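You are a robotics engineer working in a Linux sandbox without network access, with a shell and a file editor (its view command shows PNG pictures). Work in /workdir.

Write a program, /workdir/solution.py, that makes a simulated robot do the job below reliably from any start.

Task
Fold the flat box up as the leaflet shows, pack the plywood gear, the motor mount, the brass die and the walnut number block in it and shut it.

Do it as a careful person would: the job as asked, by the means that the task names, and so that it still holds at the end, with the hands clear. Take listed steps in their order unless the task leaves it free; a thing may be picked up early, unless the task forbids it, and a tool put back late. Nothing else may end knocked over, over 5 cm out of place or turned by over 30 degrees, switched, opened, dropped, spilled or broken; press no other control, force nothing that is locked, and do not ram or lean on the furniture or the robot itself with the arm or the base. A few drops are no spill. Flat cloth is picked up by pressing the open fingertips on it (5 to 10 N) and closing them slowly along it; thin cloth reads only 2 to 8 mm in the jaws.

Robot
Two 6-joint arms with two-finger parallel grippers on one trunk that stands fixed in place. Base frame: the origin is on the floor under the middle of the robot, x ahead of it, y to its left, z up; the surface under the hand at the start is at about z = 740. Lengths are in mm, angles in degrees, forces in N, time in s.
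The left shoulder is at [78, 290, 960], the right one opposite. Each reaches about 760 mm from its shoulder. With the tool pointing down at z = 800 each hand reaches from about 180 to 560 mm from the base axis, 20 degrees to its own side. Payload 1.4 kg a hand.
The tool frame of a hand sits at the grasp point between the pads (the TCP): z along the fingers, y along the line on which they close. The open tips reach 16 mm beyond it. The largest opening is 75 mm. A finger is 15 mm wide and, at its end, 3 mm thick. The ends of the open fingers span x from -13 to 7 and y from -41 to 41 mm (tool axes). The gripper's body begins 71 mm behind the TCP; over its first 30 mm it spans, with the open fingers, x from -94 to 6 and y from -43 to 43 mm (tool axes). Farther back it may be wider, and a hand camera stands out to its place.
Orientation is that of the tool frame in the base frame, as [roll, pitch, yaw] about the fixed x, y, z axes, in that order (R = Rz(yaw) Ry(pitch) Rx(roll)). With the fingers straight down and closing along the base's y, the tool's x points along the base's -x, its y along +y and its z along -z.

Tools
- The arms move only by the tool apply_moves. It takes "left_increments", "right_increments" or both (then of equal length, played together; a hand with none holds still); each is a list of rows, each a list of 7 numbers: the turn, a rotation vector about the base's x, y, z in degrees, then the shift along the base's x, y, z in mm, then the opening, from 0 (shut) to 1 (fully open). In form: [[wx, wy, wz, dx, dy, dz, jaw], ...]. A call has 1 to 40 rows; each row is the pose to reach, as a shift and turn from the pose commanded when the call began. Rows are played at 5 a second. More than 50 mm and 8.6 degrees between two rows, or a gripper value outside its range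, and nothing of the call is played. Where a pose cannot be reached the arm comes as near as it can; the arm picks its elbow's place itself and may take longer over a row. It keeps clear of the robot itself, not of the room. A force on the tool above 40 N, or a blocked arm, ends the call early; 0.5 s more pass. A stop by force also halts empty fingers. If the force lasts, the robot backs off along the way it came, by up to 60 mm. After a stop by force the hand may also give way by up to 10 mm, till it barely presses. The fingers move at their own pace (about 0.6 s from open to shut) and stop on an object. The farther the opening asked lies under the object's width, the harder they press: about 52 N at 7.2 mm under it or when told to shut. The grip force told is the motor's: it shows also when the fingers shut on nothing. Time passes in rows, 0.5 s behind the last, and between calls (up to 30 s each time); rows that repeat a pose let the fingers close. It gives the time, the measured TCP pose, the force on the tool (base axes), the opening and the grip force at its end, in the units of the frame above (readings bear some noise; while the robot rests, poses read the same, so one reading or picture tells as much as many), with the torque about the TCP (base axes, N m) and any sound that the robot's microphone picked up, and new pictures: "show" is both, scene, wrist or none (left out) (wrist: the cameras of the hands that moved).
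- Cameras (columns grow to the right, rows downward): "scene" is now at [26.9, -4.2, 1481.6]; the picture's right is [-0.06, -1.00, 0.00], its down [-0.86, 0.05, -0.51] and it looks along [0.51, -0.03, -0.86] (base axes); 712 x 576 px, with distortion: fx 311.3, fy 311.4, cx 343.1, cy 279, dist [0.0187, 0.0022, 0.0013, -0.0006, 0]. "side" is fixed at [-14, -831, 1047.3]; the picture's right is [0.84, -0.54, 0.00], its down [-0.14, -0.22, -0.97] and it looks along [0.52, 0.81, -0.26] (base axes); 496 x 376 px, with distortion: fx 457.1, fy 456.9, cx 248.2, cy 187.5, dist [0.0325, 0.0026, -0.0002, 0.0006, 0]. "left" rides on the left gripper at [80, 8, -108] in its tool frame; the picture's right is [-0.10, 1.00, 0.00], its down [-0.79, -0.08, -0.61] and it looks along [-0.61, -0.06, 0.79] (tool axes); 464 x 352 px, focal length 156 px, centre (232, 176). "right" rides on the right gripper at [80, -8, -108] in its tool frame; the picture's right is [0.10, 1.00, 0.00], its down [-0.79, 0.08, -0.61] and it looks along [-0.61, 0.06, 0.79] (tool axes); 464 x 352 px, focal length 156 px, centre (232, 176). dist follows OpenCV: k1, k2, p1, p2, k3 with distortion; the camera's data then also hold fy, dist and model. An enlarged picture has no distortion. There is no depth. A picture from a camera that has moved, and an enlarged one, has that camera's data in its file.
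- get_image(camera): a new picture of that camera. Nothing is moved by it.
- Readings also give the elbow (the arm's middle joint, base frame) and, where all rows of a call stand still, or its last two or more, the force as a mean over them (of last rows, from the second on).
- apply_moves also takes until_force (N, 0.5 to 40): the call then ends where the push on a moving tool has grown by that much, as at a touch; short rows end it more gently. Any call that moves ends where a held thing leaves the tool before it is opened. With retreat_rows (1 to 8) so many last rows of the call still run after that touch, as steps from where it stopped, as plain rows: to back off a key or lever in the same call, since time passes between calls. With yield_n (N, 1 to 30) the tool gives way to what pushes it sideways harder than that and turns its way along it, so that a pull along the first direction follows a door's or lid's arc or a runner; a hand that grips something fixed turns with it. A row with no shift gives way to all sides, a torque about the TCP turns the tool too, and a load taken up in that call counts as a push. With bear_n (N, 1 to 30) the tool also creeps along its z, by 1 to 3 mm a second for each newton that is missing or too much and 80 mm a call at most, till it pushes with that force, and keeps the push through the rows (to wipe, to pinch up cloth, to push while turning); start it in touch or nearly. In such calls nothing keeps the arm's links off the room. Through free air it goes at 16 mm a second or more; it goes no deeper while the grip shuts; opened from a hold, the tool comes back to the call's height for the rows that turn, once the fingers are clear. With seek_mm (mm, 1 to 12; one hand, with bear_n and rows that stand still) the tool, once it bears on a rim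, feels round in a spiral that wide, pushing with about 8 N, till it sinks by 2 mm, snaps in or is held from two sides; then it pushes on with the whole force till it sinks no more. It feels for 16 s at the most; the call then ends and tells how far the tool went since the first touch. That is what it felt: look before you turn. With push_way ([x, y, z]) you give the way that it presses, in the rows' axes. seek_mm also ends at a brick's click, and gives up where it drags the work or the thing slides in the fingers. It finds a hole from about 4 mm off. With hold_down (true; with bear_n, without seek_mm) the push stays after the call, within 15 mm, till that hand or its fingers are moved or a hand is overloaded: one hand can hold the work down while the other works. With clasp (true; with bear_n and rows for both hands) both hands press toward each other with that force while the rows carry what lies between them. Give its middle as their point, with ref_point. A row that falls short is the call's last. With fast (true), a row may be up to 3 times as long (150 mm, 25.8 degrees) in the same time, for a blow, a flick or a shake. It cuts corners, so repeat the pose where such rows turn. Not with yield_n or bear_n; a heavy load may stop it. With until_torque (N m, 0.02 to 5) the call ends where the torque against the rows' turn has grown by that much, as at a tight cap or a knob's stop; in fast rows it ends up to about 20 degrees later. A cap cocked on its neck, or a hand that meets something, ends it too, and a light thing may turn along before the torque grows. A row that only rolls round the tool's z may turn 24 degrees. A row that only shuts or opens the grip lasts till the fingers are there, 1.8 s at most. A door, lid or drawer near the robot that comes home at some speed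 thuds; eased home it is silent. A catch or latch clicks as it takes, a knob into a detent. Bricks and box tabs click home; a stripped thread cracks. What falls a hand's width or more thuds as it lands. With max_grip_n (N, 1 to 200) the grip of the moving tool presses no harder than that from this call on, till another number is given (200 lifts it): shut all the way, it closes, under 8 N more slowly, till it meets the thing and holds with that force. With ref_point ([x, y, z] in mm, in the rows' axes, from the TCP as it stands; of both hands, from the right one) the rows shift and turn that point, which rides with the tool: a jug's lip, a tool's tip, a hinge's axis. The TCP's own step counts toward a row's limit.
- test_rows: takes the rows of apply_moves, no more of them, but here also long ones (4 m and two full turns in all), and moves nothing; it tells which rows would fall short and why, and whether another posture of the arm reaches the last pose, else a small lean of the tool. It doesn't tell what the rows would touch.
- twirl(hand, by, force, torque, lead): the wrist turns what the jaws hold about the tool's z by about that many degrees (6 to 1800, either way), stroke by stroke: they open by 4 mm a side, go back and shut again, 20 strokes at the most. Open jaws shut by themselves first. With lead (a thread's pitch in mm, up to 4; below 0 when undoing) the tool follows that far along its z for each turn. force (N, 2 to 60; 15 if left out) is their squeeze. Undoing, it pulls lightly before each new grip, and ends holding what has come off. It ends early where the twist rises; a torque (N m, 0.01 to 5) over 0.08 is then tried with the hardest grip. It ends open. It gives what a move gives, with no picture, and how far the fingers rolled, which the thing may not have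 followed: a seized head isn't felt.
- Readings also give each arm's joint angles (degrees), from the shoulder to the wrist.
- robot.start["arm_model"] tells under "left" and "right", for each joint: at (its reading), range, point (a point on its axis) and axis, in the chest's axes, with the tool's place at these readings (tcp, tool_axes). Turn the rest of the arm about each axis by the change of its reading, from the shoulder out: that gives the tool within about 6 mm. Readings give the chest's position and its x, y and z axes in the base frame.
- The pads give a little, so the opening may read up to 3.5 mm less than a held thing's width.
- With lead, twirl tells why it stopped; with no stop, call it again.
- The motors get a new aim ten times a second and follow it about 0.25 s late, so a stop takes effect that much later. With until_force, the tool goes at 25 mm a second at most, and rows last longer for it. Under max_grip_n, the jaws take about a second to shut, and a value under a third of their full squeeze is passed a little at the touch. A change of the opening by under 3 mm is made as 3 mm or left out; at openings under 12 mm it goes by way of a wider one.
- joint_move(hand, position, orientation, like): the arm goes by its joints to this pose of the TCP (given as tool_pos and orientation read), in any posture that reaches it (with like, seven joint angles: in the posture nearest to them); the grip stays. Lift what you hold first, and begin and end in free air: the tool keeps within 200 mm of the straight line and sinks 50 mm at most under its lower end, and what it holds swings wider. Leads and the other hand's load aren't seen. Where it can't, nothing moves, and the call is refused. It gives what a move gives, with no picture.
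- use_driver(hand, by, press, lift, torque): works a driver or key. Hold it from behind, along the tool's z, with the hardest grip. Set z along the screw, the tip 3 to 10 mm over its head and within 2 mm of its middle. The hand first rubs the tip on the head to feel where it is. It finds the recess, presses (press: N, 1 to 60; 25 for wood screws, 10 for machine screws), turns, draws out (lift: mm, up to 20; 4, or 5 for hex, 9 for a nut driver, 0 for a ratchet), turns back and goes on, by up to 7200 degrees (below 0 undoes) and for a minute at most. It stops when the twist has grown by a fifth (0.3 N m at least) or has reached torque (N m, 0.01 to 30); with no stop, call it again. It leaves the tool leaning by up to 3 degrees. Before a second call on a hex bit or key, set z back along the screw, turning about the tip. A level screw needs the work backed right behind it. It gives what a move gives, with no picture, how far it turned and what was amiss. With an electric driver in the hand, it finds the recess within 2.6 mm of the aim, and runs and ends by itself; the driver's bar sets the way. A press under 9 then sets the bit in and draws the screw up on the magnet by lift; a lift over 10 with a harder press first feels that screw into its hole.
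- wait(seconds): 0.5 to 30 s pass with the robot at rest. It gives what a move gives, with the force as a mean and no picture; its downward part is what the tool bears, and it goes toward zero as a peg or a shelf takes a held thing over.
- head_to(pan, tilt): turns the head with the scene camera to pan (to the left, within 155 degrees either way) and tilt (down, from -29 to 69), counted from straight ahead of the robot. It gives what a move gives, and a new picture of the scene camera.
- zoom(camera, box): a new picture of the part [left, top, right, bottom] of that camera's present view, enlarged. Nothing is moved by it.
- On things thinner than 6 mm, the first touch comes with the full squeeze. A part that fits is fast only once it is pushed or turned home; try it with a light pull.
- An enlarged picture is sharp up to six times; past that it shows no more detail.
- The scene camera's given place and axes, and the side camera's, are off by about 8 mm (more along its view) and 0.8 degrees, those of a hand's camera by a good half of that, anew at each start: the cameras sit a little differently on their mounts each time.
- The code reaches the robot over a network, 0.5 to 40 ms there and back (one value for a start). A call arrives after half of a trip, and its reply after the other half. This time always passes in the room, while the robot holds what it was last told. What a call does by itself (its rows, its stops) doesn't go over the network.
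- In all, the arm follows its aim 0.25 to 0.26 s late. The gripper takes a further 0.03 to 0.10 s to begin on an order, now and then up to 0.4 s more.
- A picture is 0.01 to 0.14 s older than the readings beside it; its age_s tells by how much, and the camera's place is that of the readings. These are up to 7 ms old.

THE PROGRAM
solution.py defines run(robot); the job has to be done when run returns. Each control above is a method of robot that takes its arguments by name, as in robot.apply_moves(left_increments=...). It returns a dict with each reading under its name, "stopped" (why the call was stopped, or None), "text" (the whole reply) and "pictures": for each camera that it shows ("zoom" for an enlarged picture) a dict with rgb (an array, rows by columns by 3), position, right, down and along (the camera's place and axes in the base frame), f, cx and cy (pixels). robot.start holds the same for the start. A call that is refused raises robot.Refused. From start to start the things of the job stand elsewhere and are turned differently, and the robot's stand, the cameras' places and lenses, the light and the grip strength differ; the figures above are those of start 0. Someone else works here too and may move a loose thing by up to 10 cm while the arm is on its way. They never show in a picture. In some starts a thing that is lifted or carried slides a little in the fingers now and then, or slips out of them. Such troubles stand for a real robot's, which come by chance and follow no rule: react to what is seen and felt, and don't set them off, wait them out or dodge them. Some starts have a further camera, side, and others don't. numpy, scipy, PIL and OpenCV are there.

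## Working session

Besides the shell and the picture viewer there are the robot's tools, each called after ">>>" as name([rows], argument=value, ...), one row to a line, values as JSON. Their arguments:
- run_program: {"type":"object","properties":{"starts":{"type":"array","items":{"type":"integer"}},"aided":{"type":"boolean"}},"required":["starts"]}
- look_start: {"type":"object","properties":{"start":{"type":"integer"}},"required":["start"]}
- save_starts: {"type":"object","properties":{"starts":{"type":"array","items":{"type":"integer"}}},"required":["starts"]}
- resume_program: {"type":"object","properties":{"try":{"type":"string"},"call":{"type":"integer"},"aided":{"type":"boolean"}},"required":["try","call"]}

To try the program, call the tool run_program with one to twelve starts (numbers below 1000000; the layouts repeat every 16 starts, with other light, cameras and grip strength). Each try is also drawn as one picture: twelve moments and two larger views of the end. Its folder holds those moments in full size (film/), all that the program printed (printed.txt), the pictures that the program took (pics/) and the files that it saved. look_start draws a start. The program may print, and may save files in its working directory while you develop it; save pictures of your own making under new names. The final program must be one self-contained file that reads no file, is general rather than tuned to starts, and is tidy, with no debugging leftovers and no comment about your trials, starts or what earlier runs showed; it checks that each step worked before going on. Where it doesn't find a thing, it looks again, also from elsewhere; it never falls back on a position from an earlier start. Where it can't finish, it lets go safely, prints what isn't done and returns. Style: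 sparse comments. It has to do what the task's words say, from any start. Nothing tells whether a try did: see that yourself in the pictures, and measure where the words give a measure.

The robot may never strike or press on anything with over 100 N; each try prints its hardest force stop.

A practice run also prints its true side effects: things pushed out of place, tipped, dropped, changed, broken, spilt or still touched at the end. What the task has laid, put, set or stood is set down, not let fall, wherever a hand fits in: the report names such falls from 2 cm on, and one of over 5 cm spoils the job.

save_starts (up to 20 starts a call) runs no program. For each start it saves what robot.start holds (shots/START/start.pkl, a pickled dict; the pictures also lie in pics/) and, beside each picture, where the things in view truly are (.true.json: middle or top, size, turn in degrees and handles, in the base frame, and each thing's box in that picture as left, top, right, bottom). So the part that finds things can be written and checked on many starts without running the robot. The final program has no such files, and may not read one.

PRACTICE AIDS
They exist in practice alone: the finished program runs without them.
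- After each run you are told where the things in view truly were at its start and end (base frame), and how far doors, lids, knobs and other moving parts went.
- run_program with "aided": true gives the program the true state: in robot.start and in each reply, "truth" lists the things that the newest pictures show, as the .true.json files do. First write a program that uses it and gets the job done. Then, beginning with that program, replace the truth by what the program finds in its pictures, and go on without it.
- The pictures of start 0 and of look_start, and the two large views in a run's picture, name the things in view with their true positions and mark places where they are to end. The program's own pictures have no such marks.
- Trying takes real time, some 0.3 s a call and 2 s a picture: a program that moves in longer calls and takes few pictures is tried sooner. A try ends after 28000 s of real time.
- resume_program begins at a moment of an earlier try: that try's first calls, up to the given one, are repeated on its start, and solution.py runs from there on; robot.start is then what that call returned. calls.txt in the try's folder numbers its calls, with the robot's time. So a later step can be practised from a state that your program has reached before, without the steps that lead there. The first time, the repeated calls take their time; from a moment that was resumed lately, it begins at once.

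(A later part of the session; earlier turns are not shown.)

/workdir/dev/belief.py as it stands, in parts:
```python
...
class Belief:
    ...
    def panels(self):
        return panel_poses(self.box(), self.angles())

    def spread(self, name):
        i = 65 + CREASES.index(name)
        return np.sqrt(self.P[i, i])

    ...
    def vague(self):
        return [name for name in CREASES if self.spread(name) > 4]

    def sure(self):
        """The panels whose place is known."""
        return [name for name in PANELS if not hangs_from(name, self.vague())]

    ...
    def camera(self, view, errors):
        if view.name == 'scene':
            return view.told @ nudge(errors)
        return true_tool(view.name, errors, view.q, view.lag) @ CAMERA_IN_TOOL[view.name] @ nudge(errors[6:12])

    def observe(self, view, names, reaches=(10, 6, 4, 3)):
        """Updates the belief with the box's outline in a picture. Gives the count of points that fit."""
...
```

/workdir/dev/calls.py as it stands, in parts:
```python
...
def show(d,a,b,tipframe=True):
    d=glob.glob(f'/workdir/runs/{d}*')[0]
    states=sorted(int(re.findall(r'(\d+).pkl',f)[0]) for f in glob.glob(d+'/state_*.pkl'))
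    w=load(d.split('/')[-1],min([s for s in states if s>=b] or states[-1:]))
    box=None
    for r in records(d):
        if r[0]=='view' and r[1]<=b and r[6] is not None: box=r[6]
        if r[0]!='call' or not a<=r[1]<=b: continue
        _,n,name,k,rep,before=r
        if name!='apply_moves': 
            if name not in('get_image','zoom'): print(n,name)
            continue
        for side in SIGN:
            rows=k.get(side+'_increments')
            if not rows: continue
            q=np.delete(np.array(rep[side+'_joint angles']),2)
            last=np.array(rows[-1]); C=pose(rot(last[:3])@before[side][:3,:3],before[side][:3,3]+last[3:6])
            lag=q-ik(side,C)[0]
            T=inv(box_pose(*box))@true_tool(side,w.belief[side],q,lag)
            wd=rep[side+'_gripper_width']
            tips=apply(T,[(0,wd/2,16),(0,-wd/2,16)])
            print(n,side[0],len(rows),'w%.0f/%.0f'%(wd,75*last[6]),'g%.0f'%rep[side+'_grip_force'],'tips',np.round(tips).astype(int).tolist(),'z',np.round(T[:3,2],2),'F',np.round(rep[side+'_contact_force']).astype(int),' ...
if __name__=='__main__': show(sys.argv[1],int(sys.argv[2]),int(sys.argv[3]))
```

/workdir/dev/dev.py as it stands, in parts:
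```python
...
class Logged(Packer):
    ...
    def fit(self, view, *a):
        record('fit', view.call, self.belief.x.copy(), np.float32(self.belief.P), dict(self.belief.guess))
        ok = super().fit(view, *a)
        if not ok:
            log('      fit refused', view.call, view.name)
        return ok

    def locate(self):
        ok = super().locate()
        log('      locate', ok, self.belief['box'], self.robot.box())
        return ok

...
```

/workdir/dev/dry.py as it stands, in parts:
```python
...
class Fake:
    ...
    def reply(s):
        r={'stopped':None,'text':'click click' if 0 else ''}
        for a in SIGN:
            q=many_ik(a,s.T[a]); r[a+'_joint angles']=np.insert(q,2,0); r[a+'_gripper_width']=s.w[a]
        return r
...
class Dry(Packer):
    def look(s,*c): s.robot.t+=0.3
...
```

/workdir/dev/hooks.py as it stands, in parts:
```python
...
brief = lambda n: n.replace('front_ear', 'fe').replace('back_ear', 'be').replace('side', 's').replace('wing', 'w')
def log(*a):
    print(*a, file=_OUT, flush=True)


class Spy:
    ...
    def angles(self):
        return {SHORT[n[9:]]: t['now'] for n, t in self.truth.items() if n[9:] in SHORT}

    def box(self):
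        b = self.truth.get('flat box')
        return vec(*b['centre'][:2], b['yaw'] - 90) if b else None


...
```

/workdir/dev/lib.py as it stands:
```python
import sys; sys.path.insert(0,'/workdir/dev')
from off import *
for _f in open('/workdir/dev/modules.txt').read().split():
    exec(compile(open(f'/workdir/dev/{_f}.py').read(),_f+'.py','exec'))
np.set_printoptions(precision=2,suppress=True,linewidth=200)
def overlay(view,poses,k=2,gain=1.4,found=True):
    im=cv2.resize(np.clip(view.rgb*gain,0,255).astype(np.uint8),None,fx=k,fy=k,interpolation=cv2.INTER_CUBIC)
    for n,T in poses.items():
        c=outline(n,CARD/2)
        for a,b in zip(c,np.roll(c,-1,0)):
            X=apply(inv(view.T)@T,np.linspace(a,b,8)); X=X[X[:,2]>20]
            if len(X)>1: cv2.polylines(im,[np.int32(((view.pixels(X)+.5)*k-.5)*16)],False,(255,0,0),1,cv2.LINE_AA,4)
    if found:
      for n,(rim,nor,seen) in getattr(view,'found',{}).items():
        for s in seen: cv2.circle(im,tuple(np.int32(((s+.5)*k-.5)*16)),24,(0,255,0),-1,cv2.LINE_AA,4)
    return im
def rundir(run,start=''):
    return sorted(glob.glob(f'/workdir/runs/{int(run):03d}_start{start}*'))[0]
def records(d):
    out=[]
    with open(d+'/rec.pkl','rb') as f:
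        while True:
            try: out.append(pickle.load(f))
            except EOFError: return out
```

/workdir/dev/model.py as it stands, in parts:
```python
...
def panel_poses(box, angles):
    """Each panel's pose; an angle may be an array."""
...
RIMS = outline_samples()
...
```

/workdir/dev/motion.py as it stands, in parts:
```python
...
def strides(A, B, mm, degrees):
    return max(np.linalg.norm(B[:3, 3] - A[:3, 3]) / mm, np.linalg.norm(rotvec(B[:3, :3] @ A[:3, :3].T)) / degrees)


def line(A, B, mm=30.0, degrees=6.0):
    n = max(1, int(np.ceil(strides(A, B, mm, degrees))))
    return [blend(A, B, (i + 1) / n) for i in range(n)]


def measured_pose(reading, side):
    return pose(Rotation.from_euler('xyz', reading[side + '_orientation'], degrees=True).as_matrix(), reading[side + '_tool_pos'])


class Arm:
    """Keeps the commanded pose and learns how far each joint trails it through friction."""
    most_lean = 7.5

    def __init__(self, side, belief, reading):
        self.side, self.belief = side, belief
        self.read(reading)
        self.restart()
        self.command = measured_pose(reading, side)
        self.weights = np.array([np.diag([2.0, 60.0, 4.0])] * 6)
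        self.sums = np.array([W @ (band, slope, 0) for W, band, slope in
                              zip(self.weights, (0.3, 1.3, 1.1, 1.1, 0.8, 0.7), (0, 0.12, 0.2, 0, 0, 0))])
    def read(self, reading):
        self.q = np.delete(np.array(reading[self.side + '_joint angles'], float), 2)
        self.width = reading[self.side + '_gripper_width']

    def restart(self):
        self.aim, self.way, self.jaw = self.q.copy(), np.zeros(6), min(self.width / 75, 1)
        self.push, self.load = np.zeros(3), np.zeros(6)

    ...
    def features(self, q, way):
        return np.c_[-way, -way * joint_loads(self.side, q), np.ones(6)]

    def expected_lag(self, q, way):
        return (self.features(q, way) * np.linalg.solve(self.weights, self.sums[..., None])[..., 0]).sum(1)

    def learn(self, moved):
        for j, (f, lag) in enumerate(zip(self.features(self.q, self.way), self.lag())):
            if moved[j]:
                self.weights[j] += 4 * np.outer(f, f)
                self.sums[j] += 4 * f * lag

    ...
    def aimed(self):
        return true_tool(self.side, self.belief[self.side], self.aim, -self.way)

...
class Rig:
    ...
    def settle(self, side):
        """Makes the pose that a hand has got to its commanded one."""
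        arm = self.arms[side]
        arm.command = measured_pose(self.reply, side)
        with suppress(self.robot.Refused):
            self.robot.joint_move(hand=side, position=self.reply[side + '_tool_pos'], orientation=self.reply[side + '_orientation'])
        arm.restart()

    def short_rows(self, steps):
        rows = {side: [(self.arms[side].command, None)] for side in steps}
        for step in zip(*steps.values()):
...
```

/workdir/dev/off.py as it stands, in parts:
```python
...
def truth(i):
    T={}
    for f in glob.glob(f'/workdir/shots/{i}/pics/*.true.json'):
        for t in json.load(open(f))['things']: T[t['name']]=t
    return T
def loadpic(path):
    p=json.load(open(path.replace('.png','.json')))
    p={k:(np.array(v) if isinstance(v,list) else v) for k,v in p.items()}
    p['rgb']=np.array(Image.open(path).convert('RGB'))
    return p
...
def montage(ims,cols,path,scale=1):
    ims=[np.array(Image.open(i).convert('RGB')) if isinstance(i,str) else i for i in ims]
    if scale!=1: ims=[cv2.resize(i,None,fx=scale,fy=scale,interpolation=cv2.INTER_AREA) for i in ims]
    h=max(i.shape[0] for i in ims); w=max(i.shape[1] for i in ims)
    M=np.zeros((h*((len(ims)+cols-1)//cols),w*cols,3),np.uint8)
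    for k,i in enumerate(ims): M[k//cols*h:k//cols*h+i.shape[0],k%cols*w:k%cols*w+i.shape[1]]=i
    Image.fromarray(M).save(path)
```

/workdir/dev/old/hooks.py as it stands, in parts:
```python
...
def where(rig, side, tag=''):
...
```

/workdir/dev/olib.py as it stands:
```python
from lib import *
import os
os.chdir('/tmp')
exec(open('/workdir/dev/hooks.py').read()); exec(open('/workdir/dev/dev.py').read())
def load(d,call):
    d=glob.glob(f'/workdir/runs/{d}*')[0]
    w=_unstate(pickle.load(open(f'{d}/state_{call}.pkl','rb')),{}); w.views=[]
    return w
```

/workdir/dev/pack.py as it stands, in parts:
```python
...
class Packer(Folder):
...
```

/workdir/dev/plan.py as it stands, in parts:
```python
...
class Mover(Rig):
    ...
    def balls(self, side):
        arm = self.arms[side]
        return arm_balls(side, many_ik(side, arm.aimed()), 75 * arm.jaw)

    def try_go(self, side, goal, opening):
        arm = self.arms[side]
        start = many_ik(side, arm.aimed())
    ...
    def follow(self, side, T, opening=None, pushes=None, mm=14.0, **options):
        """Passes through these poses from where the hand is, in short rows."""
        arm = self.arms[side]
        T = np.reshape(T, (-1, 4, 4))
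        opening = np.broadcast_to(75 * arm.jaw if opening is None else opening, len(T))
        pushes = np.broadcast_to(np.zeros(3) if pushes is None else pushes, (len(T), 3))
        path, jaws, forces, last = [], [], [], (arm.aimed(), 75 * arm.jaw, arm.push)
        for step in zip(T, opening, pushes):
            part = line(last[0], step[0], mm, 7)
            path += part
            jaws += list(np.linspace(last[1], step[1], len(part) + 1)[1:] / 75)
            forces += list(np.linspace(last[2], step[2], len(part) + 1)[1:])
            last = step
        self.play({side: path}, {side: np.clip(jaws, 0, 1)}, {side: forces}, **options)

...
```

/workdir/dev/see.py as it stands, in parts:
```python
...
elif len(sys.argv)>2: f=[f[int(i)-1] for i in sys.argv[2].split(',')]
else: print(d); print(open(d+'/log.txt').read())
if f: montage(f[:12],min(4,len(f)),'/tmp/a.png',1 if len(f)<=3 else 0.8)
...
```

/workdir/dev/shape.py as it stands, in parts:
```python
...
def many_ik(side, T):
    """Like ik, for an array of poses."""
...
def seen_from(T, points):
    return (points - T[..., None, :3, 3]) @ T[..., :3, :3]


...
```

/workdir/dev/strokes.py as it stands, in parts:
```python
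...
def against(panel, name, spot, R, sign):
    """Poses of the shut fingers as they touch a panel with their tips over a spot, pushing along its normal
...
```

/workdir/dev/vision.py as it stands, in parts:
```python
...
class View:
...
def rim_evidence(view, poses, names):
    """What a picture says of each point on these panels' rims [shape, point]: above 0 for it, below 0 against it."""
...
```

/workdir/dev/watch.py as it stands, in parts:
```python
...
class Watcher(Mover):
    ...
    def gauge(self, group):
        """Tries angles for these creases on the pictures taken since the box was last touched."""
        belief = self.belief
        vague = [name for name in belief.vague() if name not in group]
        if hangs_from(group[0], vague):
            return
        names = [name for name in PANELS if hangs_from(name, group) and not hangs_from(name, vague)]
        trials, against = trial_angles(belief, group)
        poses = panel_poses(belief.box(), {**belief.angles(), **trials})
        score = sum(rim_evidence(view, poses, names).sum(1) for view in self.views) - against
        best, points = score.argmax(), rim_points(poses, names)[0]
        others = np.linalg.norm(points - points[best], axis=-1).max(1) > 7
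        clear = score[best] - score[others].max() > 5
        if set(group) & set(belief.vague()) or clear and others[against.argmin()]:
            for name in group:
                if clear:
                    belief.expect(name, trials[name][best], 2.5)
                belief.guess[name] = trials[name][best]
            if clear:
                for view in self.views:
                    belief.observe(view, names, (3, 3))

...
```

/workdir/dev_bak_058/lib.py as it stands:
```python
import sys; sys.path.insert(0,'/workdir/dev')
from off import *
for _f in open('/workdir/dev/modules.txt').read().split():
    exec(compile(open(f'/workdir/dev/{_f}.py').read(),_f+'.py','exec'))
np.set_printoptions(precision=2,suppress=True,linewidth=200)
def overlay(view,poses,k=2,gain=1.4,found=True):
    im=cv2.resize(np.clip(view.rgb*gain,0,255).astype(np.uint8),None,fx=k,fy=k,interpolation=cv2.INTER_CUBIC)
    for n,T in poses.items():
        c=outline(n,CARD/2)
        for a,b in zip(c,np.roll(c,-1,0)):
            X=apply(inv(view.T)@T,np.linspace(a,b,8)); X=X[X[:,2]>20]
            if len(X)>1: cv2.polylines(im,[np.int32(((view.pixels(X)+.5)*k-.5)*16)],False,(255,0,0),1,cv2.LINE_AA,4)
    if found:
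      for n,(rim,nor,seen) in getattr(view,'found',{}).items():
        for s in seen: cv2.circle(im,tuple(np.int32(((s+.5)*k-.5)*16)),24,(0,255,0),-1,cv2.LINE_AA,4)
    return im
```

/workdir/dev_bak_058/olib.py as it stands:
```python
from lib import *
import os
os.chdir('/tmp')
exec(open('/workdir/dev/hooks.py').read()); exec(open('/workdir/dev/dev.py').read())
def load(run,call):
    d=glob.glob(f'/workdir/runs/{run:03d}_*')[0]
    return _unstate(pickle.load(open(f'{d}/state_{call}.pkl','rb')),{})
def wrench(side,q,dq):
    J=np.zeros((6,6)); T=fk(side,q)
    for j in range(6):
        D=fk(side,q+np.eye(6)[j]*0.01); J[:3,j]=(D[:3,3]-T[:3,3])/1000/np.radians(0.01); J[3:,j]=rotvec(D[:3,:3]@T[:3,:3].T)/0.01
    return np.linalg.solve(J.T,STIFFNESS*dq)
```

```bash
cd /workdir/dev; OMP_NUM_THREADS=1 python3 calls.py 062_start24 57 101; cat > t3.py <<'E'
from olib import *
for r in records(rundir(62,24)):
    if r[0]=='call' and r[1] in (79,80,81): print(r[4]['text'][:900].split('left_tool')[0], r[4]['right_tool_pos'], r[4]['right_orientation'])
E
OMP_NUM_THREADS=1 python3 t3.py
```

```text
58 r 6 w62/62 g0 tips [[28, 148, 38], [29, 86, 42]] z [-0.  -0.1 -1. ] F [1 4 0] lag [ 0.   1.8 -0.8  0.7 -1.1 -0.8] q [ 66  36 100  42  96 -21] 
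60 r 8 w62/62 g0 tips [[26, 149, -4], [26, 87, -1]] z [-0.  -0.1 -1. ] F [ 2  3 23] lag [-0.  -6.  -2.8  2.6  1.4 -0.8] q [ 66  41 102  34  95 -21] 
61 r 15 w47/39 g13 tips [[28, 130, 30], [27, 95, -1]] z [-0.   0.7 -0.8] F [-2 -1 13] lag [ 0.5 -4.5  0.5  6.2 -2.2  3.4] q [ 50  67  60  80  62 -44] 
62 r 6 w73/72 g0 tips [[27, 155, 63], [27, 85, 45]] z [-0.   0.2 -1. ] F [1 2 1] lag [-0.4  1.7 -1.3  1.8 -1.9 -1.5] q [ 59  41  88  56  80 -29] 
65 r 11 w0/0 g37 tips [[-8, 128, 119], [-8, 128, 119]] z [ 0.1 -0.3 -0.9] F [1 3 1] lag [-0.5  1.3 -0.9  0.7 -1.  -1. ] q [ 64   8 119  37 106  30] 
68 r 13 w60/60 g0 tips [[26, 145, 37], [26, 85, 40]] z [-0. -0. -1.] F [0 0 1] lag [-0.5 -0.9 -0.7  0.9  0.8  0.5] q [ 65  36 100  42  95 -22] 
70 r 8 w60/60 g0 tips [[27, 148, -5], [27, 88, -2]] z [-0. -0. -1.] F [ 2  2 22] lag [-0.3 -5.7 -2.8  2.6  3.  -0.1] q [ 66  41 103  34  94 -22] 
71 r 15 w44/37 g14 tips [[30, 126, 28], [29, 92, -1]] z [-0.   0.6 -0.8] F [-1  0 12] lag [ 0.6 -4.1 -0.3  6.5 -1.5  3. ] q [ 50  67  60  80  63 -45] 
72 r 7 w72/72 g0 tips [[30, 155, 70], [29, 85, 53]] z [ 0.   0.2 -1. ] F [2 3 0] lag [-0.3  1.3 -0.6  0.8 -1.5 -1. ] q [ 60  40  89  56  81 -28] 
76 r 5 w58/57 g0 tips [[0, 142, 39], [-1, 85, 42]] z [-0.  -0.1 -1. ] F [ 2  3 -1] lag [-0.2  1.8 -0.8  1.  -1.1 -0.6] q [ 64  31 108  38  96 -23] 
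78 r 8 w57/57 g0 tips [[1, 143, -3], [0, 86, 0]] z [-0.  -0.1 -1. ] F [ 1  2 22] lag [-0.1 -5.2 -2.9  2.7  1.5 -0.9] q [ 64  37 110  30  95 -23] 
79 r 15 w36/34 g8 tips [[2, 121, 26], [2, 93, 3]] z [ 0.   0.7 -0.8] F [ 1  1 12] lag [ 0.3 -3.6 -0.6  7.2 -1.6  2.2] q [ 48  63  69  77  64 -48] 
80 r 7 w66/72 g0 tips [[1, 138, 46], [0, 90, 1]] z [ 0.   0.7 -0.7] F [2 2 5] lag [-10.1  29.2 -28.1  26.  -20.9 -18.3] q [ 48  62  69  79  62 -48] stopped in row 2 (right hand):
81 r 3 w75/75 g0 tips [[3, 143, 53], [1, 90, 1]] z [ 0.   0.7 -0.7] F [-2 -1  3] lag [ 0.  -0.   0.1  0.4 -0.5  0.1] q [ 48  62  69  80  61 -48] 
82 r 6 w75/75 g0 tips [[15, 109, 89], [19, 48, 45]] z [ 0.1  0.6 -0.8] F [-1  0 -2] lag [ 0.4  1.9  2.1 -4.2  1.1  0.6] q [ 46  57  63  82  65 -49] 
86 r 10 w69/69 g0 tips [[-2, 130, 32], [-1, 61, 39]] z [-0.  -0.1 -1. ] F [ 1  2 -1] lag [-0.3  3.   0.1 -2.2  1.3 -1.7] q [ 62  32 107  37  98 -25] 
88 r 22 w0/0 g39 tips [[-3, 88, 1], [-3, 88, 1]] z [-0.   0.5 -0.8] F [3 1 5] lag [-0.3  1.3 -0.7  2.7  0.7 -0. ] q [ 48  59  74  68  69 -44] 
89 wait
90 r 10 w34/34 g0 tips [[2, 98, 64], [4, 64, 63]] z [ 0.   0.1 -1. ] F [ 0  0 -1] lag [ 0.5  2.   2.7 -4.8  1.4 -0.5] q [ 57  33  97  48  90 -32] 
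93 r 11 w0/0 g37 tips [[28, 120, 65], [28, 120, 65]] z [ 0.1 -0.  -1. ] F [2 3 0] lag [-1.   1.4  2.2 -4.6  0.3 -0.7] q [ 66  26 108  40  92 -64] 
96 r 13 w59/59 g0 tips [[-28, 134, 28], [-27, 76, 33]] z [-0.  -0.1 -1. ] F [-1  0  2] lag [ 0.6  0.6  0.3 -2.9  1.4 -1.8] q [ 60  29 114  33  97 -28] 
98 r 8 w59/59 g0 tips [[-31, 138, -2], [-30, 79, 2]] z [-0.  -0.1 -1. ] F [-1  1 31] lag [ 0.7 -4.5 -2.9  2.1  4.2 -1.9] q [ 60  34 115  28  97 -28] 
99 r 15 w36/36 g0 tips [[-28, 119, 22], [-28, 91, -1]] z [-0.   0.6 -0.8] F [-2 -1 13] lag [ 0.4 -3.7  0.9  5.  -0.4  2.9] q [ 44  60  76  74  66 -51] 
100 r 7 w72/72 g0 tips [[-27, 148, 64], [-26, 77, 49]] z [ 0.   0.2 -1. ] F [1 2 0] lag [-0.2  2.1  0.3 -2.3  0.7 -1.7] q [ 54  32 102  50  83 -35] 
t: 242.7
 [254.2, -20.2, 768.3] [141.7, -1.8, -90.7]
t: 243.6
 [246.3, -20.3, 777.8] [139.1, -2.1, -91.6]
t: 244.7
 [244.7, -19.4, 780.8] [138.7, -2.1, -91.9]
```

```bash
cd /workdir/dev; cat vision.py | head -130; cat /tmp/m0.txt /tmp/m1.txt; cat ../runs/062_start30/calls.txt | sed -n '193,204p' | cut -c1-120; cat off.py
```

```text
CARD_TINT, TABLE_TINT = 0.47, -0.31


def log_tint(rgb):
    return np.log((rgb[..., 0] + 3) / (rgb[..., 2] + 3))


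def log_green(rgb):
    return np.log((rgb[..., 1] + 3) ** 2 / (rgb[..., 0] + 3) / (rgb[..., 2] + 3)) / 2


def between(values, low, high, soft):
    return np.clip(np.minimum(values - low, high - values) / soft + 0.5, 0, 1)


def colour_gains(name, picture):
    """Undoes a camera's colour cast, by the robot's grey and the peaks of card and table."""
    rgb = cv2.blur(picture['rgb'].astype(np.float32), (5, 5))
    if name == 'scene':
        view = View(picture)
        px = view.project(plan_grid((50, 0), (90, 400), 15, TRUNK[1][2]).reshape(-1, 3))
        grey = rgb[tuple(px[view.inside(px)].astype(int).T[::-1])]
    else:
        grey = rgb[-32:-2:2, 200:270:2].reshape(-1, 3)
    lit = rgb[rgb.mean(2) > 45][::7]
    tint = log_tint(lit)
    tries = np.median(log_tint(grey)) - 0.02 + np.linspace(-0.13, 0.13, 27)
    near = lambda value: np.exp(-0.5 * ((tint - value) / 0.04) ** 2).sum() + 20
    red = tries[np.argmax([near(w + CARD_TINT) * near(w + TABLE_TINT) for w in tries])]
    green = np.median(np.r_[log_green(lit[np.abs(tint - red - TABLE_TINT) < 0.05]) - 0.02, log_green(grey)])
    return np.exp(np.float32([-red / 2, -green, red / 2]))


def plan_grid(centre, half, cell, z):
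    xs, ys = (c + cell * np.arange(-(h // cell), h // cell + 1) for c, h in zip(centre, np.broadcast_to(half, 2)))
    return np.stack(np.meshgrid(xs, ys, [z], indexing='ij'), -1)[:, :, 0]


class View:
    def __init__(self, picture, gains=np.float32(1)):
        self.rgb = picture['rgb'].astype(np.float32)
        axes = np.array([picture['right'], picture['down'], picture['along']], float).T
        self.told = self.T = pose(Rotation.from_matrix(axes).as_matrix(), picture['position'])
        self.f = vec(picture['f'], picture.get('fy', picture['f']))
        self.c = vec(picture['cx'], picture['cy']) - 0.5
        self.dist = picture.get('dist')
        self.size = self.rgb.shape[1::-1]
        soft = np.minimum(cv2.GaussianBlur(self.rgb, (0, 0), 0.7) * gains, 255 * np.min(gains))
        self.tint, self.light, self.warm = log_tint(soft), soft.mean(2), soft[..., 0] - soft[..., 2]
        self.hue = cv2.GaussianBlur(log_green(soft) - 0.11 * self.tint, (0, 0), 1.0)
        self.card = between(self.tint, 0.27, 2, 0.1) * between(self.hue, -0.08, 0.12, 0.02)
        self.table = between(self.tint, -0.6, -0.16, 0.06) * between(self.hue, 0.0, 0.14, 0.02)
        self.slopes = np.dstack([slope for image in (np.log(self.light + 8), 2.5 * self.tint)
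                                 for slope in np.gradient(cv2.GaussianBlur(image, (0, 0), 0.9))[::-1]])

    def pixels(self, local):
        xy = local[..., :2] / np.maximum(local[..., 2:], 1.0)
        if self.dist is not None:
            k1, k2, p1, p2 = self.dist[:4]
            x, y = xy[..., 0], xy[..., 1]
            r2 = np.minimum(x * x + y * y, 4.0)
            gain = 1 + k1 * r2 + k2 * r2 * r2
            xy = np.stack([x * gain + 2 * p1 * x * y + p2 * (r2 + 2 * x * x),
                           y * gain + p1 * (r2 + 2 * y * y) + 2 * p2 * x * y], -1)
        return xy * self.f + self.c

    def project(self, points):
        local = apply(inv(self.T), points)
        return np.where(local[..., 2:] > 15, self.pixels(local), -99)

    def inside(self, px, margin=2):
        return ((px >= margin) & (px <= np.array(self.size) - 1 - margin)).all(-1)

    def sample(self, image, px):
        rows = np.float32(px.reshape(-1, *px.shape[-2:]))
        return cv2.remap(image, rows[..., 0], rows[..., 1], cv2.INTER_LINEAR).reshape(px.shape[:-1] + image.shape[2:])

    def fill(self, mask, corners, value, scale=1):
        local, kept = apply(inv(self.T), corners), []
        for a, b in zip(local, np.roll(local, -1, 0)):
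            if a[2] > 15:
                kept.append(a)
            if (a[2] > 15) != (b[2] > 15):
                kept.append(a + (b - a) * (15 - a[2]) / (b[2] - a[2]))
        if len(kept) > 2:
            px = (self.pixels(np.array(kept)) + 0.5) * scale - 0.5
            cv2.fillPoly(mask, [np.int32(np.round(px * 16))], value, shift=4)

    def silhouette(self, poses, scale=3):
        mask = np.zeros((self.size[1] * scale, self.size[0] * scale), np.uint8)
        for name, T in poses.items():
            for z in (-CARD / 2, 0, CARD / 2):
                self.fill(mask, apply(T, outline(name, z)), 1, scale)
        return mask


def match_rims(view, poses, reach, names):
    """Pairs points on the box's outline with the nearest card-to-table edge across it."""
    mask = view.silhouette(poses)
    covered = lambda px: view.sample(mask, (px + 0.5) * 3 - 0.5) > 0
    steps = np.arange(-reach - 3, reach + 3.01, 0.5)
    found = {}
    for name in names:
        points, along = RIMS[name]
        T = inv(view.T) @ poses[name]
        px = view.pixels(apply(T, points))
        tangent = view.pixels(apply(T, points + along)) - px
        normal = tangent[:, ::-1] * (1, -1) / (np.linalg.norm(tangent, axis=1)[:, None] + 1e-9)
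        rise = ((view.pixels(apply(T, points + UP * CARD / 2)) - px) * normal).sum(1)
        gap = (np.abs(rise) + 1.0)[:, None]
        ahead, behind = covered(px + normal * gap), covered(px - normal * gap)
        sign = np.where(ahead, -1.0, 1.0)
        rim = points + UP * CARD / 2 * np.sign(rise * sign)[:, None]
        normal = normal * sign[:, None]
        px = view.pixels(apply(T, rim))
        keep = (ahead != behind) & view.inside(px, 4) & (apply(T, rim)[:, 2] > 40)
        keep &= ~covered(px + normal * 3.5) & covered(px - normal * 3)
        if not keep.any():
            continue
        rim, px, normal = rim[keep], px[keep], normal[keep]
        line = px[:, None] + normal[:, None] * steps[:, None]
        warm, tint = view.sample(view.warm, line), view.sample(view.tint, line)
        drop = warm[:, 4:-8] - warm[:, 8:-4]
        valid = (tint[:, :-12] > CARD_TINT - 0.2) & (tint[:, 12:] < TABLE_TINT + 0.22)
        valid &= view.inside(line[:, :-12], 0) & view.inside(line[:, 12:], 0)
        score = drop * valid / (1 + (steps[6:-6] / reach) ** 2)
        best = score.argmax(1)
        rows = np.flatnonzero(score.max(1) > 4)
0 ('prise', 'side+') 24
2 ('bend', 'side+') 25
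4 ('prise', 'top') 17
1 ('prise', 'side-') 24
3 ('bend', 'side-') 18
193 438.3 s zoom
194 439.9 s get_image
195 442.8 s apply_moves
196 448.4 s apply_moves
197 448.4 s get_image
198 453.0 s apply_moves
199 456.4 s apply_moves
200 458.4 s apply_moves
201 458.4 s get_image
202 458.7 s zoom
203 460.7 s get_image
204 464.3 s apply_moves
import json,pickle,glob,time,os
import numpy as np, cv2
from PIL import Image
def start(i): return pickle.load(open(f'/workdir/shots/{i}/start.pkl','rb'))
def truth(i):
    T={}
    for f in glob.glob(f'/workdir/shots/{i}/pics/*.true.json'):
        for t in json.load(open(f))['things']: T[t['name']]=t
    return T
def loadpic(path):
    p=json.load(open(path.replace('.png','.json')))
    p={k:(np.array(v) if isinstance(v,list) else v) for k,v in p.items()}
    p['rgb']=np.array(Image.open(path).convert('RGB'))
    return p
def proj(p,X):
    X=np.asarray(X,float)-p['position']
    z=X@p['along']; x=X@p['right']/z; y=X@p['down']/z
    if 'dist' in p:
        k1,k2,p1,p2,k3=p['dist']; r2=x*x+y*y; g=1+k1*r2+k2*r2**2+k3*r2**3
        x,y=x*g+2*p1*x*y+p2*(r2+2*x*x), y*g+p1*(r2+2*y*y)+2*p2*x*y
    u=np.stack([p['f']*x+p['cx'],p.get('fy',p['f'])*y+p['cy']],-1)
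    u[z<1]=-1e4
    return u
def rect(p,X):
    u=proj(p,X).astype(np.float32)
    return cv2.remap(p['rgb'],u[...,0],u[...,1],cv2.INTER_LINEAR)
def montage(ims,cols,path,scale=1):
    ims=[np.array(Image.open(i).convert('RGB')) if isinstance(i,str) else i for i in ims]
    if scale!=1: ims=[cv2.resize(i,None,fx=scale,fy=scale,interpolation=cv2.INTER_AREA) for i in ims]
    h=max(i.shape[0] for i in ims); w=max(i.shape[1] for i in ims)
    M=np.zeros((h*((len(ims)+cols-1)//cols),w*cols,3),np.uint8)
    for k,i in enumerate(ims): M[k//cols*h:k//cols*h+i.shape[0],k%cols*w:k%cols*w+i.shape[1]]=i
    Image.fromarray(M).save(path)
```

```bash
cd /workdir/dev; sed -n 130,205p vision.py; ls ../runs/062_start30/pics | tail -50 | grep png | tr '\n' ' '; grep -c . ../runs/062_start30/calls.txt; grep -nE "get_image|zoom" ../runs/062_start30/calls.txt | wc -l; ls ../runs/062_start30/pics | grep png | wc -l
```

```text
        rows = np.flatnonzero(score.max(1) > 4)
        if not len(rows):
            continue
        window = best[rows, None] + np.arange(1, 12)
        fall = np.maximum(warm[rows[:, None], window - 1] - warm[rows[:, None], window + 1], 0) ** 2
        shift = (fall * steps[window]).sum(1) / (fall.sum(1) + 1e-9)
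        found[name] = rim[rows], normal[rows], px[rows] + normal[rows] * shift[:, None]
    return found


def rim_errors(view, T, poses, found):
    back = inv(T)
    errors = [((view.pixels(apply(back @ poses[name], rim)) - seen) * normal).sum(1)
              for name, (rim, normal, seen) in found.items()]
    return np.concatenate(errors) if errors else np.zeros(0)


def nudge(x):
    return pose(rot(x[3:6]), x[:3])


def rim_points(poses, names):
    """Points on the rims of these panels and the rims' directions there."""
    frames = np.broadcast_arrays(*[poses[name] for name in names])
    turned = [np.stack(RIMS[name], 0)[:, None] @ np.swapaxes(T.reshape(-1, 4, 4)[:, :3, :3], 1, 2) for name, T in zip(names, frames)]
    return (np.concatenate([p + T[..., None, :3, 3] for (p, _), T in zip(turned, frames)], 1),
            np.concatenate([along for _, along in turned], 1))


def rim_evidence(view, poses, names):
    """What a picture says of each point on these panels' rims [shape, point]: above 0 for it, below 0 against it."""
    points, along = rim_points(poses, names)
    eye = view.T[:3, 3]
    distance = np.linalg.norm(points - eye, axis=-1)
    across = np.cross(points - eye, along)
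    length = np.linalg.norm(across, axis=-1)
    across /= length[..., None] + 1e-9
    off = across * (3 + 1.6 * distance / view.f[0])[..., None]
    probes = np.stack([points - off, points, points + off])
    depth = np.minimum(nearest_card(poses, eye, probes), 9)
    covered, depth = depth[::2] < 9, (depth - 1) * distance
    px = view.project(probes)
    card, table = view.sample(view.card, px) > 0.5, view.sample(view.table, px) > 0.5
    shown = (depth[1] > -5) & (np.abs(depth[0] + depth[2]) > 2.5) & (length > 0.35 * distance) & view.inside(px).all(0)
    wrong = np.where(covered, table[::2], card[::2]).any(0)
    veiled = (covered & ~card[::2]).any(0) | ~card.any(0)
    tangent = view.project(points + along) - px[1]
    tangent /= np.linalg.norm(tangent, axis=-1)[..., None] + 1e-9
    slopes = view.sample(view.slopes, view.project(np.stack([points + k * across for k in (-1.4, 0, 1.4)])))
    slopes = slopes.reshape(slopes.shape[:-1] + (2, 2))
    lengthwise = slopes[..., 0] * tangent[..., None, 0] + slopes[..., 1] * tangent[..., None, 1]
    crosswise = slopes[..., 0] * tangent[..., None, 1] - slopes[..., 1] * tangent[..., None, 0]
    edge = np.maximum(np.abs(crosswise) - 2 * np.abs(lengthwise), 0).sum(-1).mean(0)
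    value = edge / (edge + 0.07) * 1.5 - 0.35 + 0.3 * (~covered & table[::2]).any(0)
    return shown * np.where(wrong, -1, np.where(veiled, 0, value))


def find_box(view, angles, near):
    """The box's place and heading in a wide view, and how well it fits. Its walls are taken to look as they would from near."""
    cell, eye = 5.0, view.T[:3, 3]
    grid = plan_grid((400, 0), (750, 950), cell, FLOOR_Z)
    px = view.project(grid)
    card = view.sample(view.card, px)
    votes = card - view.sample(view.table, px) - 0.15 * (1 - card)
    best = (-np.inf,)
    for heading in range(-180, 180, 3):
        shape = np.zeros((161, 161), np.uint8)
        for name, T in panel_poses(box_pose(*near, heading), angles).items():
            rays = apply(T, outline(name)) - eye
            corners = (eye + rays * (FLOOR_Z - eye[2]) / rays[:, 2:])[:, :2] - near
            cv2.fillPoly(shape, [np.int32((corners[:, ::-1] / cell + 80) * 16)], 1, shift=4)
        template = 2.0 * shape - cv2.dilate(shape, np.ones((11, 11), np.uint8))
        score = cv2.matchTemplate(np.float32(votes), np.float32(template), cv2.TM_CCORR)
        i, j = np.unravel_index(score.argmax(), score.shape)
        best = max(best, (score[i, j] / shape.sum(), *grid[i + 80, j + 80, :2], heading))
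    return vec(*best[1:]), best[0]
218_scene.png 221_left.png 225_left.png 226_zoom.png 227_scene.png 230_right.png 235_right.png 236_zoom.png 237_scene.png 240_left.png 244_left.png 245_zoom.png 246_scene.png 248_left.png 252_left.png 253_zoom.png 254_scene.png 256_left.png 260_left.png 261_zoom.png 262_scene.png 265_right.png 267_right.png 268_zoom.png 269_scene.png 244
117
121
```

```bash
cd /workdir/dev; cat >> olib.py <<'E'
def picmap(d):
    recs=records(d)
    calls=[r[1] for r in recs if r[0]=='call' and r[2] in ('get_image','zoom')]
    pics=[p for p in sorted(glob.glob(d+'/pics/*.png'),key=lambda p:int(p.split('/')[-1].split('_')[0])) if not p.split('/')[-1].startswith('000')]
    return dict(zip(calls,pics[-len(calls):])),{r[1]:r for r in recs if r[0]=='view'}
def getview(w,maps,call):
    r=maps[1][call]; v=View(loadpic(maps[0][call]),w.gains[r[2]]); v.name,v.q,v.lag,v.call=r[2],r[3],r[4],call
    v.T=w.belief.camera(v,w.belief[v.name]); v.truth=r[5:7]
    return v
def shots(d,state,calls,k=1.5,path='/tmp/a.png',cols=3):
    w=load(d,state); maps=picmap(glob.glob(f'/workdir/runs/{d}*')[0]); ims=[]
    for c in calls:
        v=getview(w,maps,c); im=overlay(v,w.belief.panels(),k=k*464/v.size[0],found=False); cv2.putText(im,str(c),(4,18),0,0.6,(255,255,0),2); ims.append(im)
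    montage(ims,min(cols,len(ims)),path)
E
OMP_NUM_THREADS=1 python3 -c "
from olib import *
shots('062_start30',202,[201,202])"
```

```text
(no output)
```

View /tmp/a.png

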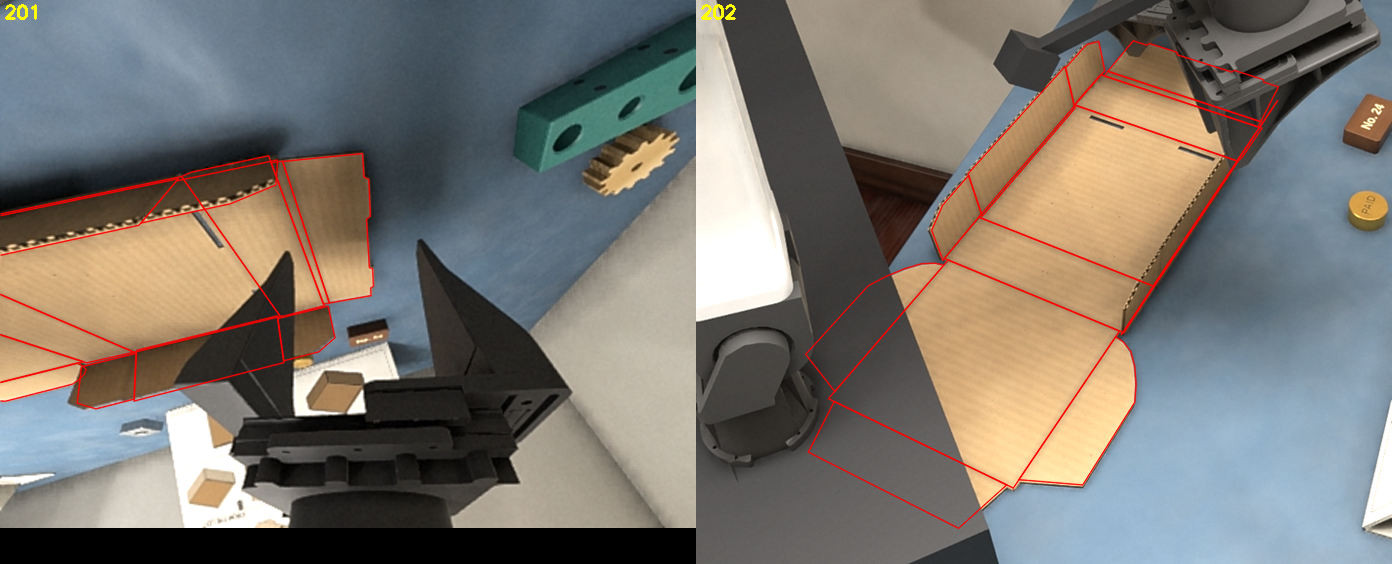

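```bash
cd /workdir/dev; cat > t3.py <<'E'
from olib import *
w=load('062_start30',202); maps=picmap(rundir(62,30)); b=w.belief
A=np.arange(56,96,3.)
print(A)
for c in (201,202):
    v=getview(w,maps,c)
    x=[r for r in records(rundir(62,30)) if r[0]=='fit' and r[1]==c][0]
    b.x,b.P=x[2].copy(),np.float64(x[3]); b.P=(b.P+b.P.T)/2; print(b['side-'],b.spread('side-'))
    b.observe(v,b.sure(),(14,8,4,3)); print(b['side-'],b.spread('side-'))
    poses=panel_poses(b.box(),{**b.angles(),'side-':A})
    for n in ('side-','front_ear-','back_ear-'):
        print(c,n,np.round(rim_evidence(v,poses,[n]).sum(1)))
E
OMP_NUM_THREADS=1 python3 t3.py;  cat /tmp/m0.txt /tmp/m1.txt
```

```text
[56. 59. 62. 65. 68. 71. 74. 77. 80. 83. 86. 89. 92. 95.]
85.14383638306674 2.0
85.35208811545294 1.4682289441984895
201 side- [18. 19. 19. 19. 18. 20. 21. 22. 22. 22. 24. 23. 24. 23.]
201 front_ear- [11. 12. 12. 12. 12. 11. 11. 11. 11. 11. 13. 13. 15. 12.]
201 back_ear- [11. 11. 11. 12. 14. 16. 18. 20. 22. 23. 23. 23. 21. 19.]
85.35208821694191 1.4682289173152623
84.87626523751477 1.4237607230698235
202 side- [-51. -49. -25.  57.  59.  41.  29.  25.  25.  36.  35.  23.  22.  22.]
202 front_ear- [0. 0. 0. 0. 0. 0. 0. 0. 0. 0. 0. 0. 0. 0.]
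202 back_ear- [-18. -17.   4.  34.  35.  26.  12.   9.  12.  13.  14.   9.   6.   5.]
0 ('prise', 'side+') 24
2 ('bend', 'side+') 25
4 ('prise', 'top') 17
1 ('prise', 'side-') 24
3 ('bend', 'side-') 18
```

```bash
cd /workdir/dev; python3 - <<'E'
import re
def sub(f,a,b,n=1):
    s=open(f).read(); assert s.count(a)>=1,(f,a); open(f,'w').write(s.replace(a,b) if n==0 else s.replace(a,b,n))
sub('motion.py',"    most_lean = 7.5\n","    most_lean, in_step = 7.5, True\n")
sub('motion.py',"""        arm.command = measured_pose(self.reply, side)
        with suppress(self.robot.Refused):
            self.robot.joint_move(hand=side, position=self.reply[side + '_tool_pos'], orientation=self.reply[side + '_orientation'])
        arm.restart()
""","""        arm.command = measured_pose(self.reply, side)
        with suppress(self.robot.Refused):
            self.reply = self.robot.joint_move(hand=side, position=self.reply[side + '_tool_pos'], orientation=self.reply[side + '_orientation'])
            arm.in_step = True
        arm.read(self.reply)
        arm.restart()
""")
sub('motion.py',"""            arm.command = measured_pose(self.reply, side)
        if self.carried or""","""            arm.command, arm.in_step = measured_pose(self.reply, side), False
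        if self.carried or""")
sub('motion.py',"""    def learn(self, moved):
        for j, (f, lag) in enumerate(zip(self.features(self.q, self.way), self.lag())):
            if moved[j]:
""","""    def learn(self, moved):
        self.in_step &= np.abs((self.lag() - self.expected_lag(self.q, self.way)) * moved).max() < 2.5
        for j, (f, lag) in enumerate(zip(self.features(self.q, self.way), self.lag())):
            if moved[j] and self.in_step:
""")
sub('plan.py',"""        arm = self.arms[side]
        start = many_ik(side, arm.aimed())
        widest""","""        arm = self.arms[side]
        if not arm.in_step and not self.carried:
            self.settle(side)
        start = many_ik(side, arm.aimed())
        widest""")
sub('plan.py',"""            part = line(last[0], step[0], mm, 7)
""","""            part = line(last[0], step[0], mm, 7, (step[1] - last[1]) / 9 * last[2].any())
""")
sub('motion.py',"""def line(A, B, mm=30.0, degrees=6.0):
    n = max(1, int(np.ceil(strides(A, B, mm, degrees))))
""","""def line(A, B, mm, degrees, least=1):
    n = int(np.ceil(max(strides(A, B, mm, degrees), least, 1)))
""")
sub('vision.py',"""    return shown * np.where(wrong, -1, np.where(veiled, 0, value))
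""","""    facing = np.concatenate([np.abs(seen_from(poses[name], eye[None])[..., 2]) + np.zeros((len(points), len(RIMS[name][0]))) for name in names], 1)
    value = np.minimum(value, value * np.clip(5 * facing / distance, 0.3, 1))  # a panel seen edge-on shares its edge with others
    return shown * np.where(wrong, -1, np.where(veiled, 0, value))
""")
sub('watch.py',"""        if set(group) & set(belief.vague()) or clear and others[against.argmin()]:""","""        if set(group) & set(belief.vague()) or clear and others[against.argmin()] and score[against < 1.2].max() < 0.6 * score[best]:""")
E
grep -n "line(" *.py | grep -v "outline\|polyline\|old" | cut -c1-150; OMP_NUM_THREADS=1 python3 t3.py;  cat /tmp/m0.txt /tmp/m1.txt
```

```text
motion.py:19:def line(A, B, mm, degrees, least=1):
plan.py:223:            part = line(last[0], step[0], mm, 7, (step[1] - last[1]) / 9 * last[2].any())
[56. 59. 62. 65. 68. 71. 74. 77. 80. 83. 86. 89. 92. 95.]
85.14383638306674 2.0
85.35208811545294 1.4682289441984895
201 side- [18. 19. 19. 19. 18. 20. 21. 22. 22. 22. 24. 23. 24. 23.]
201 front_ear- [11. 12. 12. 12. 12. 11. 11. 11. 11. 11. 13. 13. 15. 12.]
201 back_ear- [11. 11. 11. 12. 14. 16. 18. 20. 22. 23. 23. 23. 21. 19.]
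85.35208821694191 1.4682289173152623
84.87626523751477 1.4237607230698235
202 side- [-51. -50. -27.  17.  18.  12.  10.  13.  20.  36.  35.  23.  22.  22.]
202 front_ear- [0. 0. 0. 0. 0. 0. 0. 0. 0. 0. 0. 0. 0. 0.]
202 back_ear- [-18. -18.  -2.  10.  10.   8.   3.   4.  10.  13.  14.   9.   6.   5.]
0 ('prise', 'side+') 24
2 ('bend', 'side+') 25
4 ('prise', 'top') 17
6 ('sweep', 'back_ear-') 111
1 ('prise', 'side-') 24
3 ('bend', 'side-') 18
5 ('sweep', 'back_ear+') 109
```

```bash
cd /workdir/dev; cat > replay.py <<'E'
"""Replays the measuring after each step on the recorded pictures."""
from olib import *
import sys
def replay(d,only=None,verbose=False):
    full=glob.glob(f'/workdir/runs/{d}*')[0]; maps=picmap(full)
    text=open(full+'/log.txt').read()
    ms=[int(m) for m in re.findall(r'^    m(\d+) ',text,re.M)]
    states=sorted(int(re.findall(r'(\d+).pkl',f)[0]) for f in glob.glob(full+'/state_*.pkl'))
    bad=0
    for m in ms:
        if only and m not in only: continue
        end=min([s for s in states if s>m],default=m+2)
        w=load(d,m); calls=[c for c in sorted(maps[0]) if m<c<=end and c in maps[1]]
        it=iter(calls); true={}
        def nxt(*a):
            v=getview(w,maps,next(it)); true.update(v.truth[0]); return v
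        w.picture=w.close_up=nxt; w.wide=getview(w,maps,max(c for c in maps[0] if c<=m and maps[0][c].endswith('scene.png')))
        w.fit=lambda *a:Packer.fit(w,*a); w.locate=lambda:Packer.locate(w)
        n=0
        try:
            w.look('right','scene')
            while w.belief.vague(): w.look('right'); n+=1
        except StopIteration: pass
        b=w.belief; e={k:b[k]-t for k,t in true.items() if k not in('top','inner')}
        if 'top' in true and 'inner' in true: e['fold']=b['top']+b['inner']-true['top']-true['inner']
        off=' '.join('%s%+.0f'%(brief(k),x) for k,x in e.items() if abs(x)>3.5)
        if off or b.vague() or verbose: print(d,m,'glances',n,'of',len(calls)-2,off,'vague',b.vague(),flush=True); bad+=1
    print(d,len(ms),'measures,',bad,'flagged')
if __name__=='__main__':
    for d in sys.argv[1:]: replay(d)
E
OMP_NUM_THREADS=1 timeout 550 python3 replay.py 062_start30 062_start22 062_start24;  cat /tmp/m0.txt /tmp/m1.txt
```

```text
062_start30 226 glances 0 of 0 s--14 vague []
062_start30 234 glances 0 of 0 s--14 fold-7 vague []
062_start30 241 glances 0 of 0 fold-7 vague []
062_start30 16 measures, 3 flagged
062_start22 187 glances 0 of 0 fold-5 vague []
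062_start22 13 measures, 1 flagged
062_start24 195 glances 0 of 0 fe-+9 vague []
062_start24 19 measures, 1 flagged
0 ('prise', 'side+') 24
2 ('bend', 'side+') 25
4 ('prise', 'top') 17
6 ('sweep', 'back_ear-') 111
8 ('sweep', 'front_ear-') 173
1 ('prise', 'side-') 24
3 ('bend', 'side-') 18
5 ('sweep', 'back_ear+') 109
7 ('sweep', 'front_ear+') 135
9 ('roll', 'front') 53
```

```bash
cd /workdir/dev; sed -i 's/score\[against < 1.2\].max() < 0.6 \* score\[best\]/score[against < 1.2].max() < 0.8 * score[best]/' watch.py; grep -v SAVED ../runs/062_start30/log.txt | sed -n '70,80p' | cut -c1-150; OMP_NUM_THREADS=1 python3 -c "
from replay import *
replay('062_start24',[195],True); replay('062_start30',[200,218,241],True); replay('062_start22',[187],True)
shots('062_start22',189,[188,189])"; sleep 100; cat /tmp/m0.txt /tmp/m1.txt | wc -l
```

```text
    m226 g0 box 378,-117,38 e5,-1,-0.7 | top 12/0! inner 1/14! s- 70/84!
[229 t518 w776] s228 ('prise', 'top') left -2 -10
    m234 g0 box 379,-116,38 e5,-1,-0.5 | front 2/-0 top 14/3! inner 1/20! s- 70/84!
[237 t533 w792] s236 ('straighten', 'side-') right 16 16
    m241 g0 box 383,-124,39 e4,-1,-0.7 | top 14/2! inner 2/20! s- 84/84
[244 t547 w809] s243 ('sweep', 'back_ear+') right 4 -1
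Traceback (most recent call last):
  File "solution.py", line 2533, in run
    try: _run(robot)
         ~~~~^^^^^^^
  File "solution.py", line 2529, in run
062_start24 195 glances 0 of 0 fe-+9 vague []
062_start24 19 measures, 1 flagged
062_start30 200 glances 0 of 0  vague []
062_start30 218 glances 0 of 0  vague []
062_start30 241 glances 0 of 0 fold-7 vague []
062_start30 16 measures, 3 flagged
062_start22 187 glances 0 of 0 fold-5 vague []
062_start22 13 measures, 1 flagged
19
```

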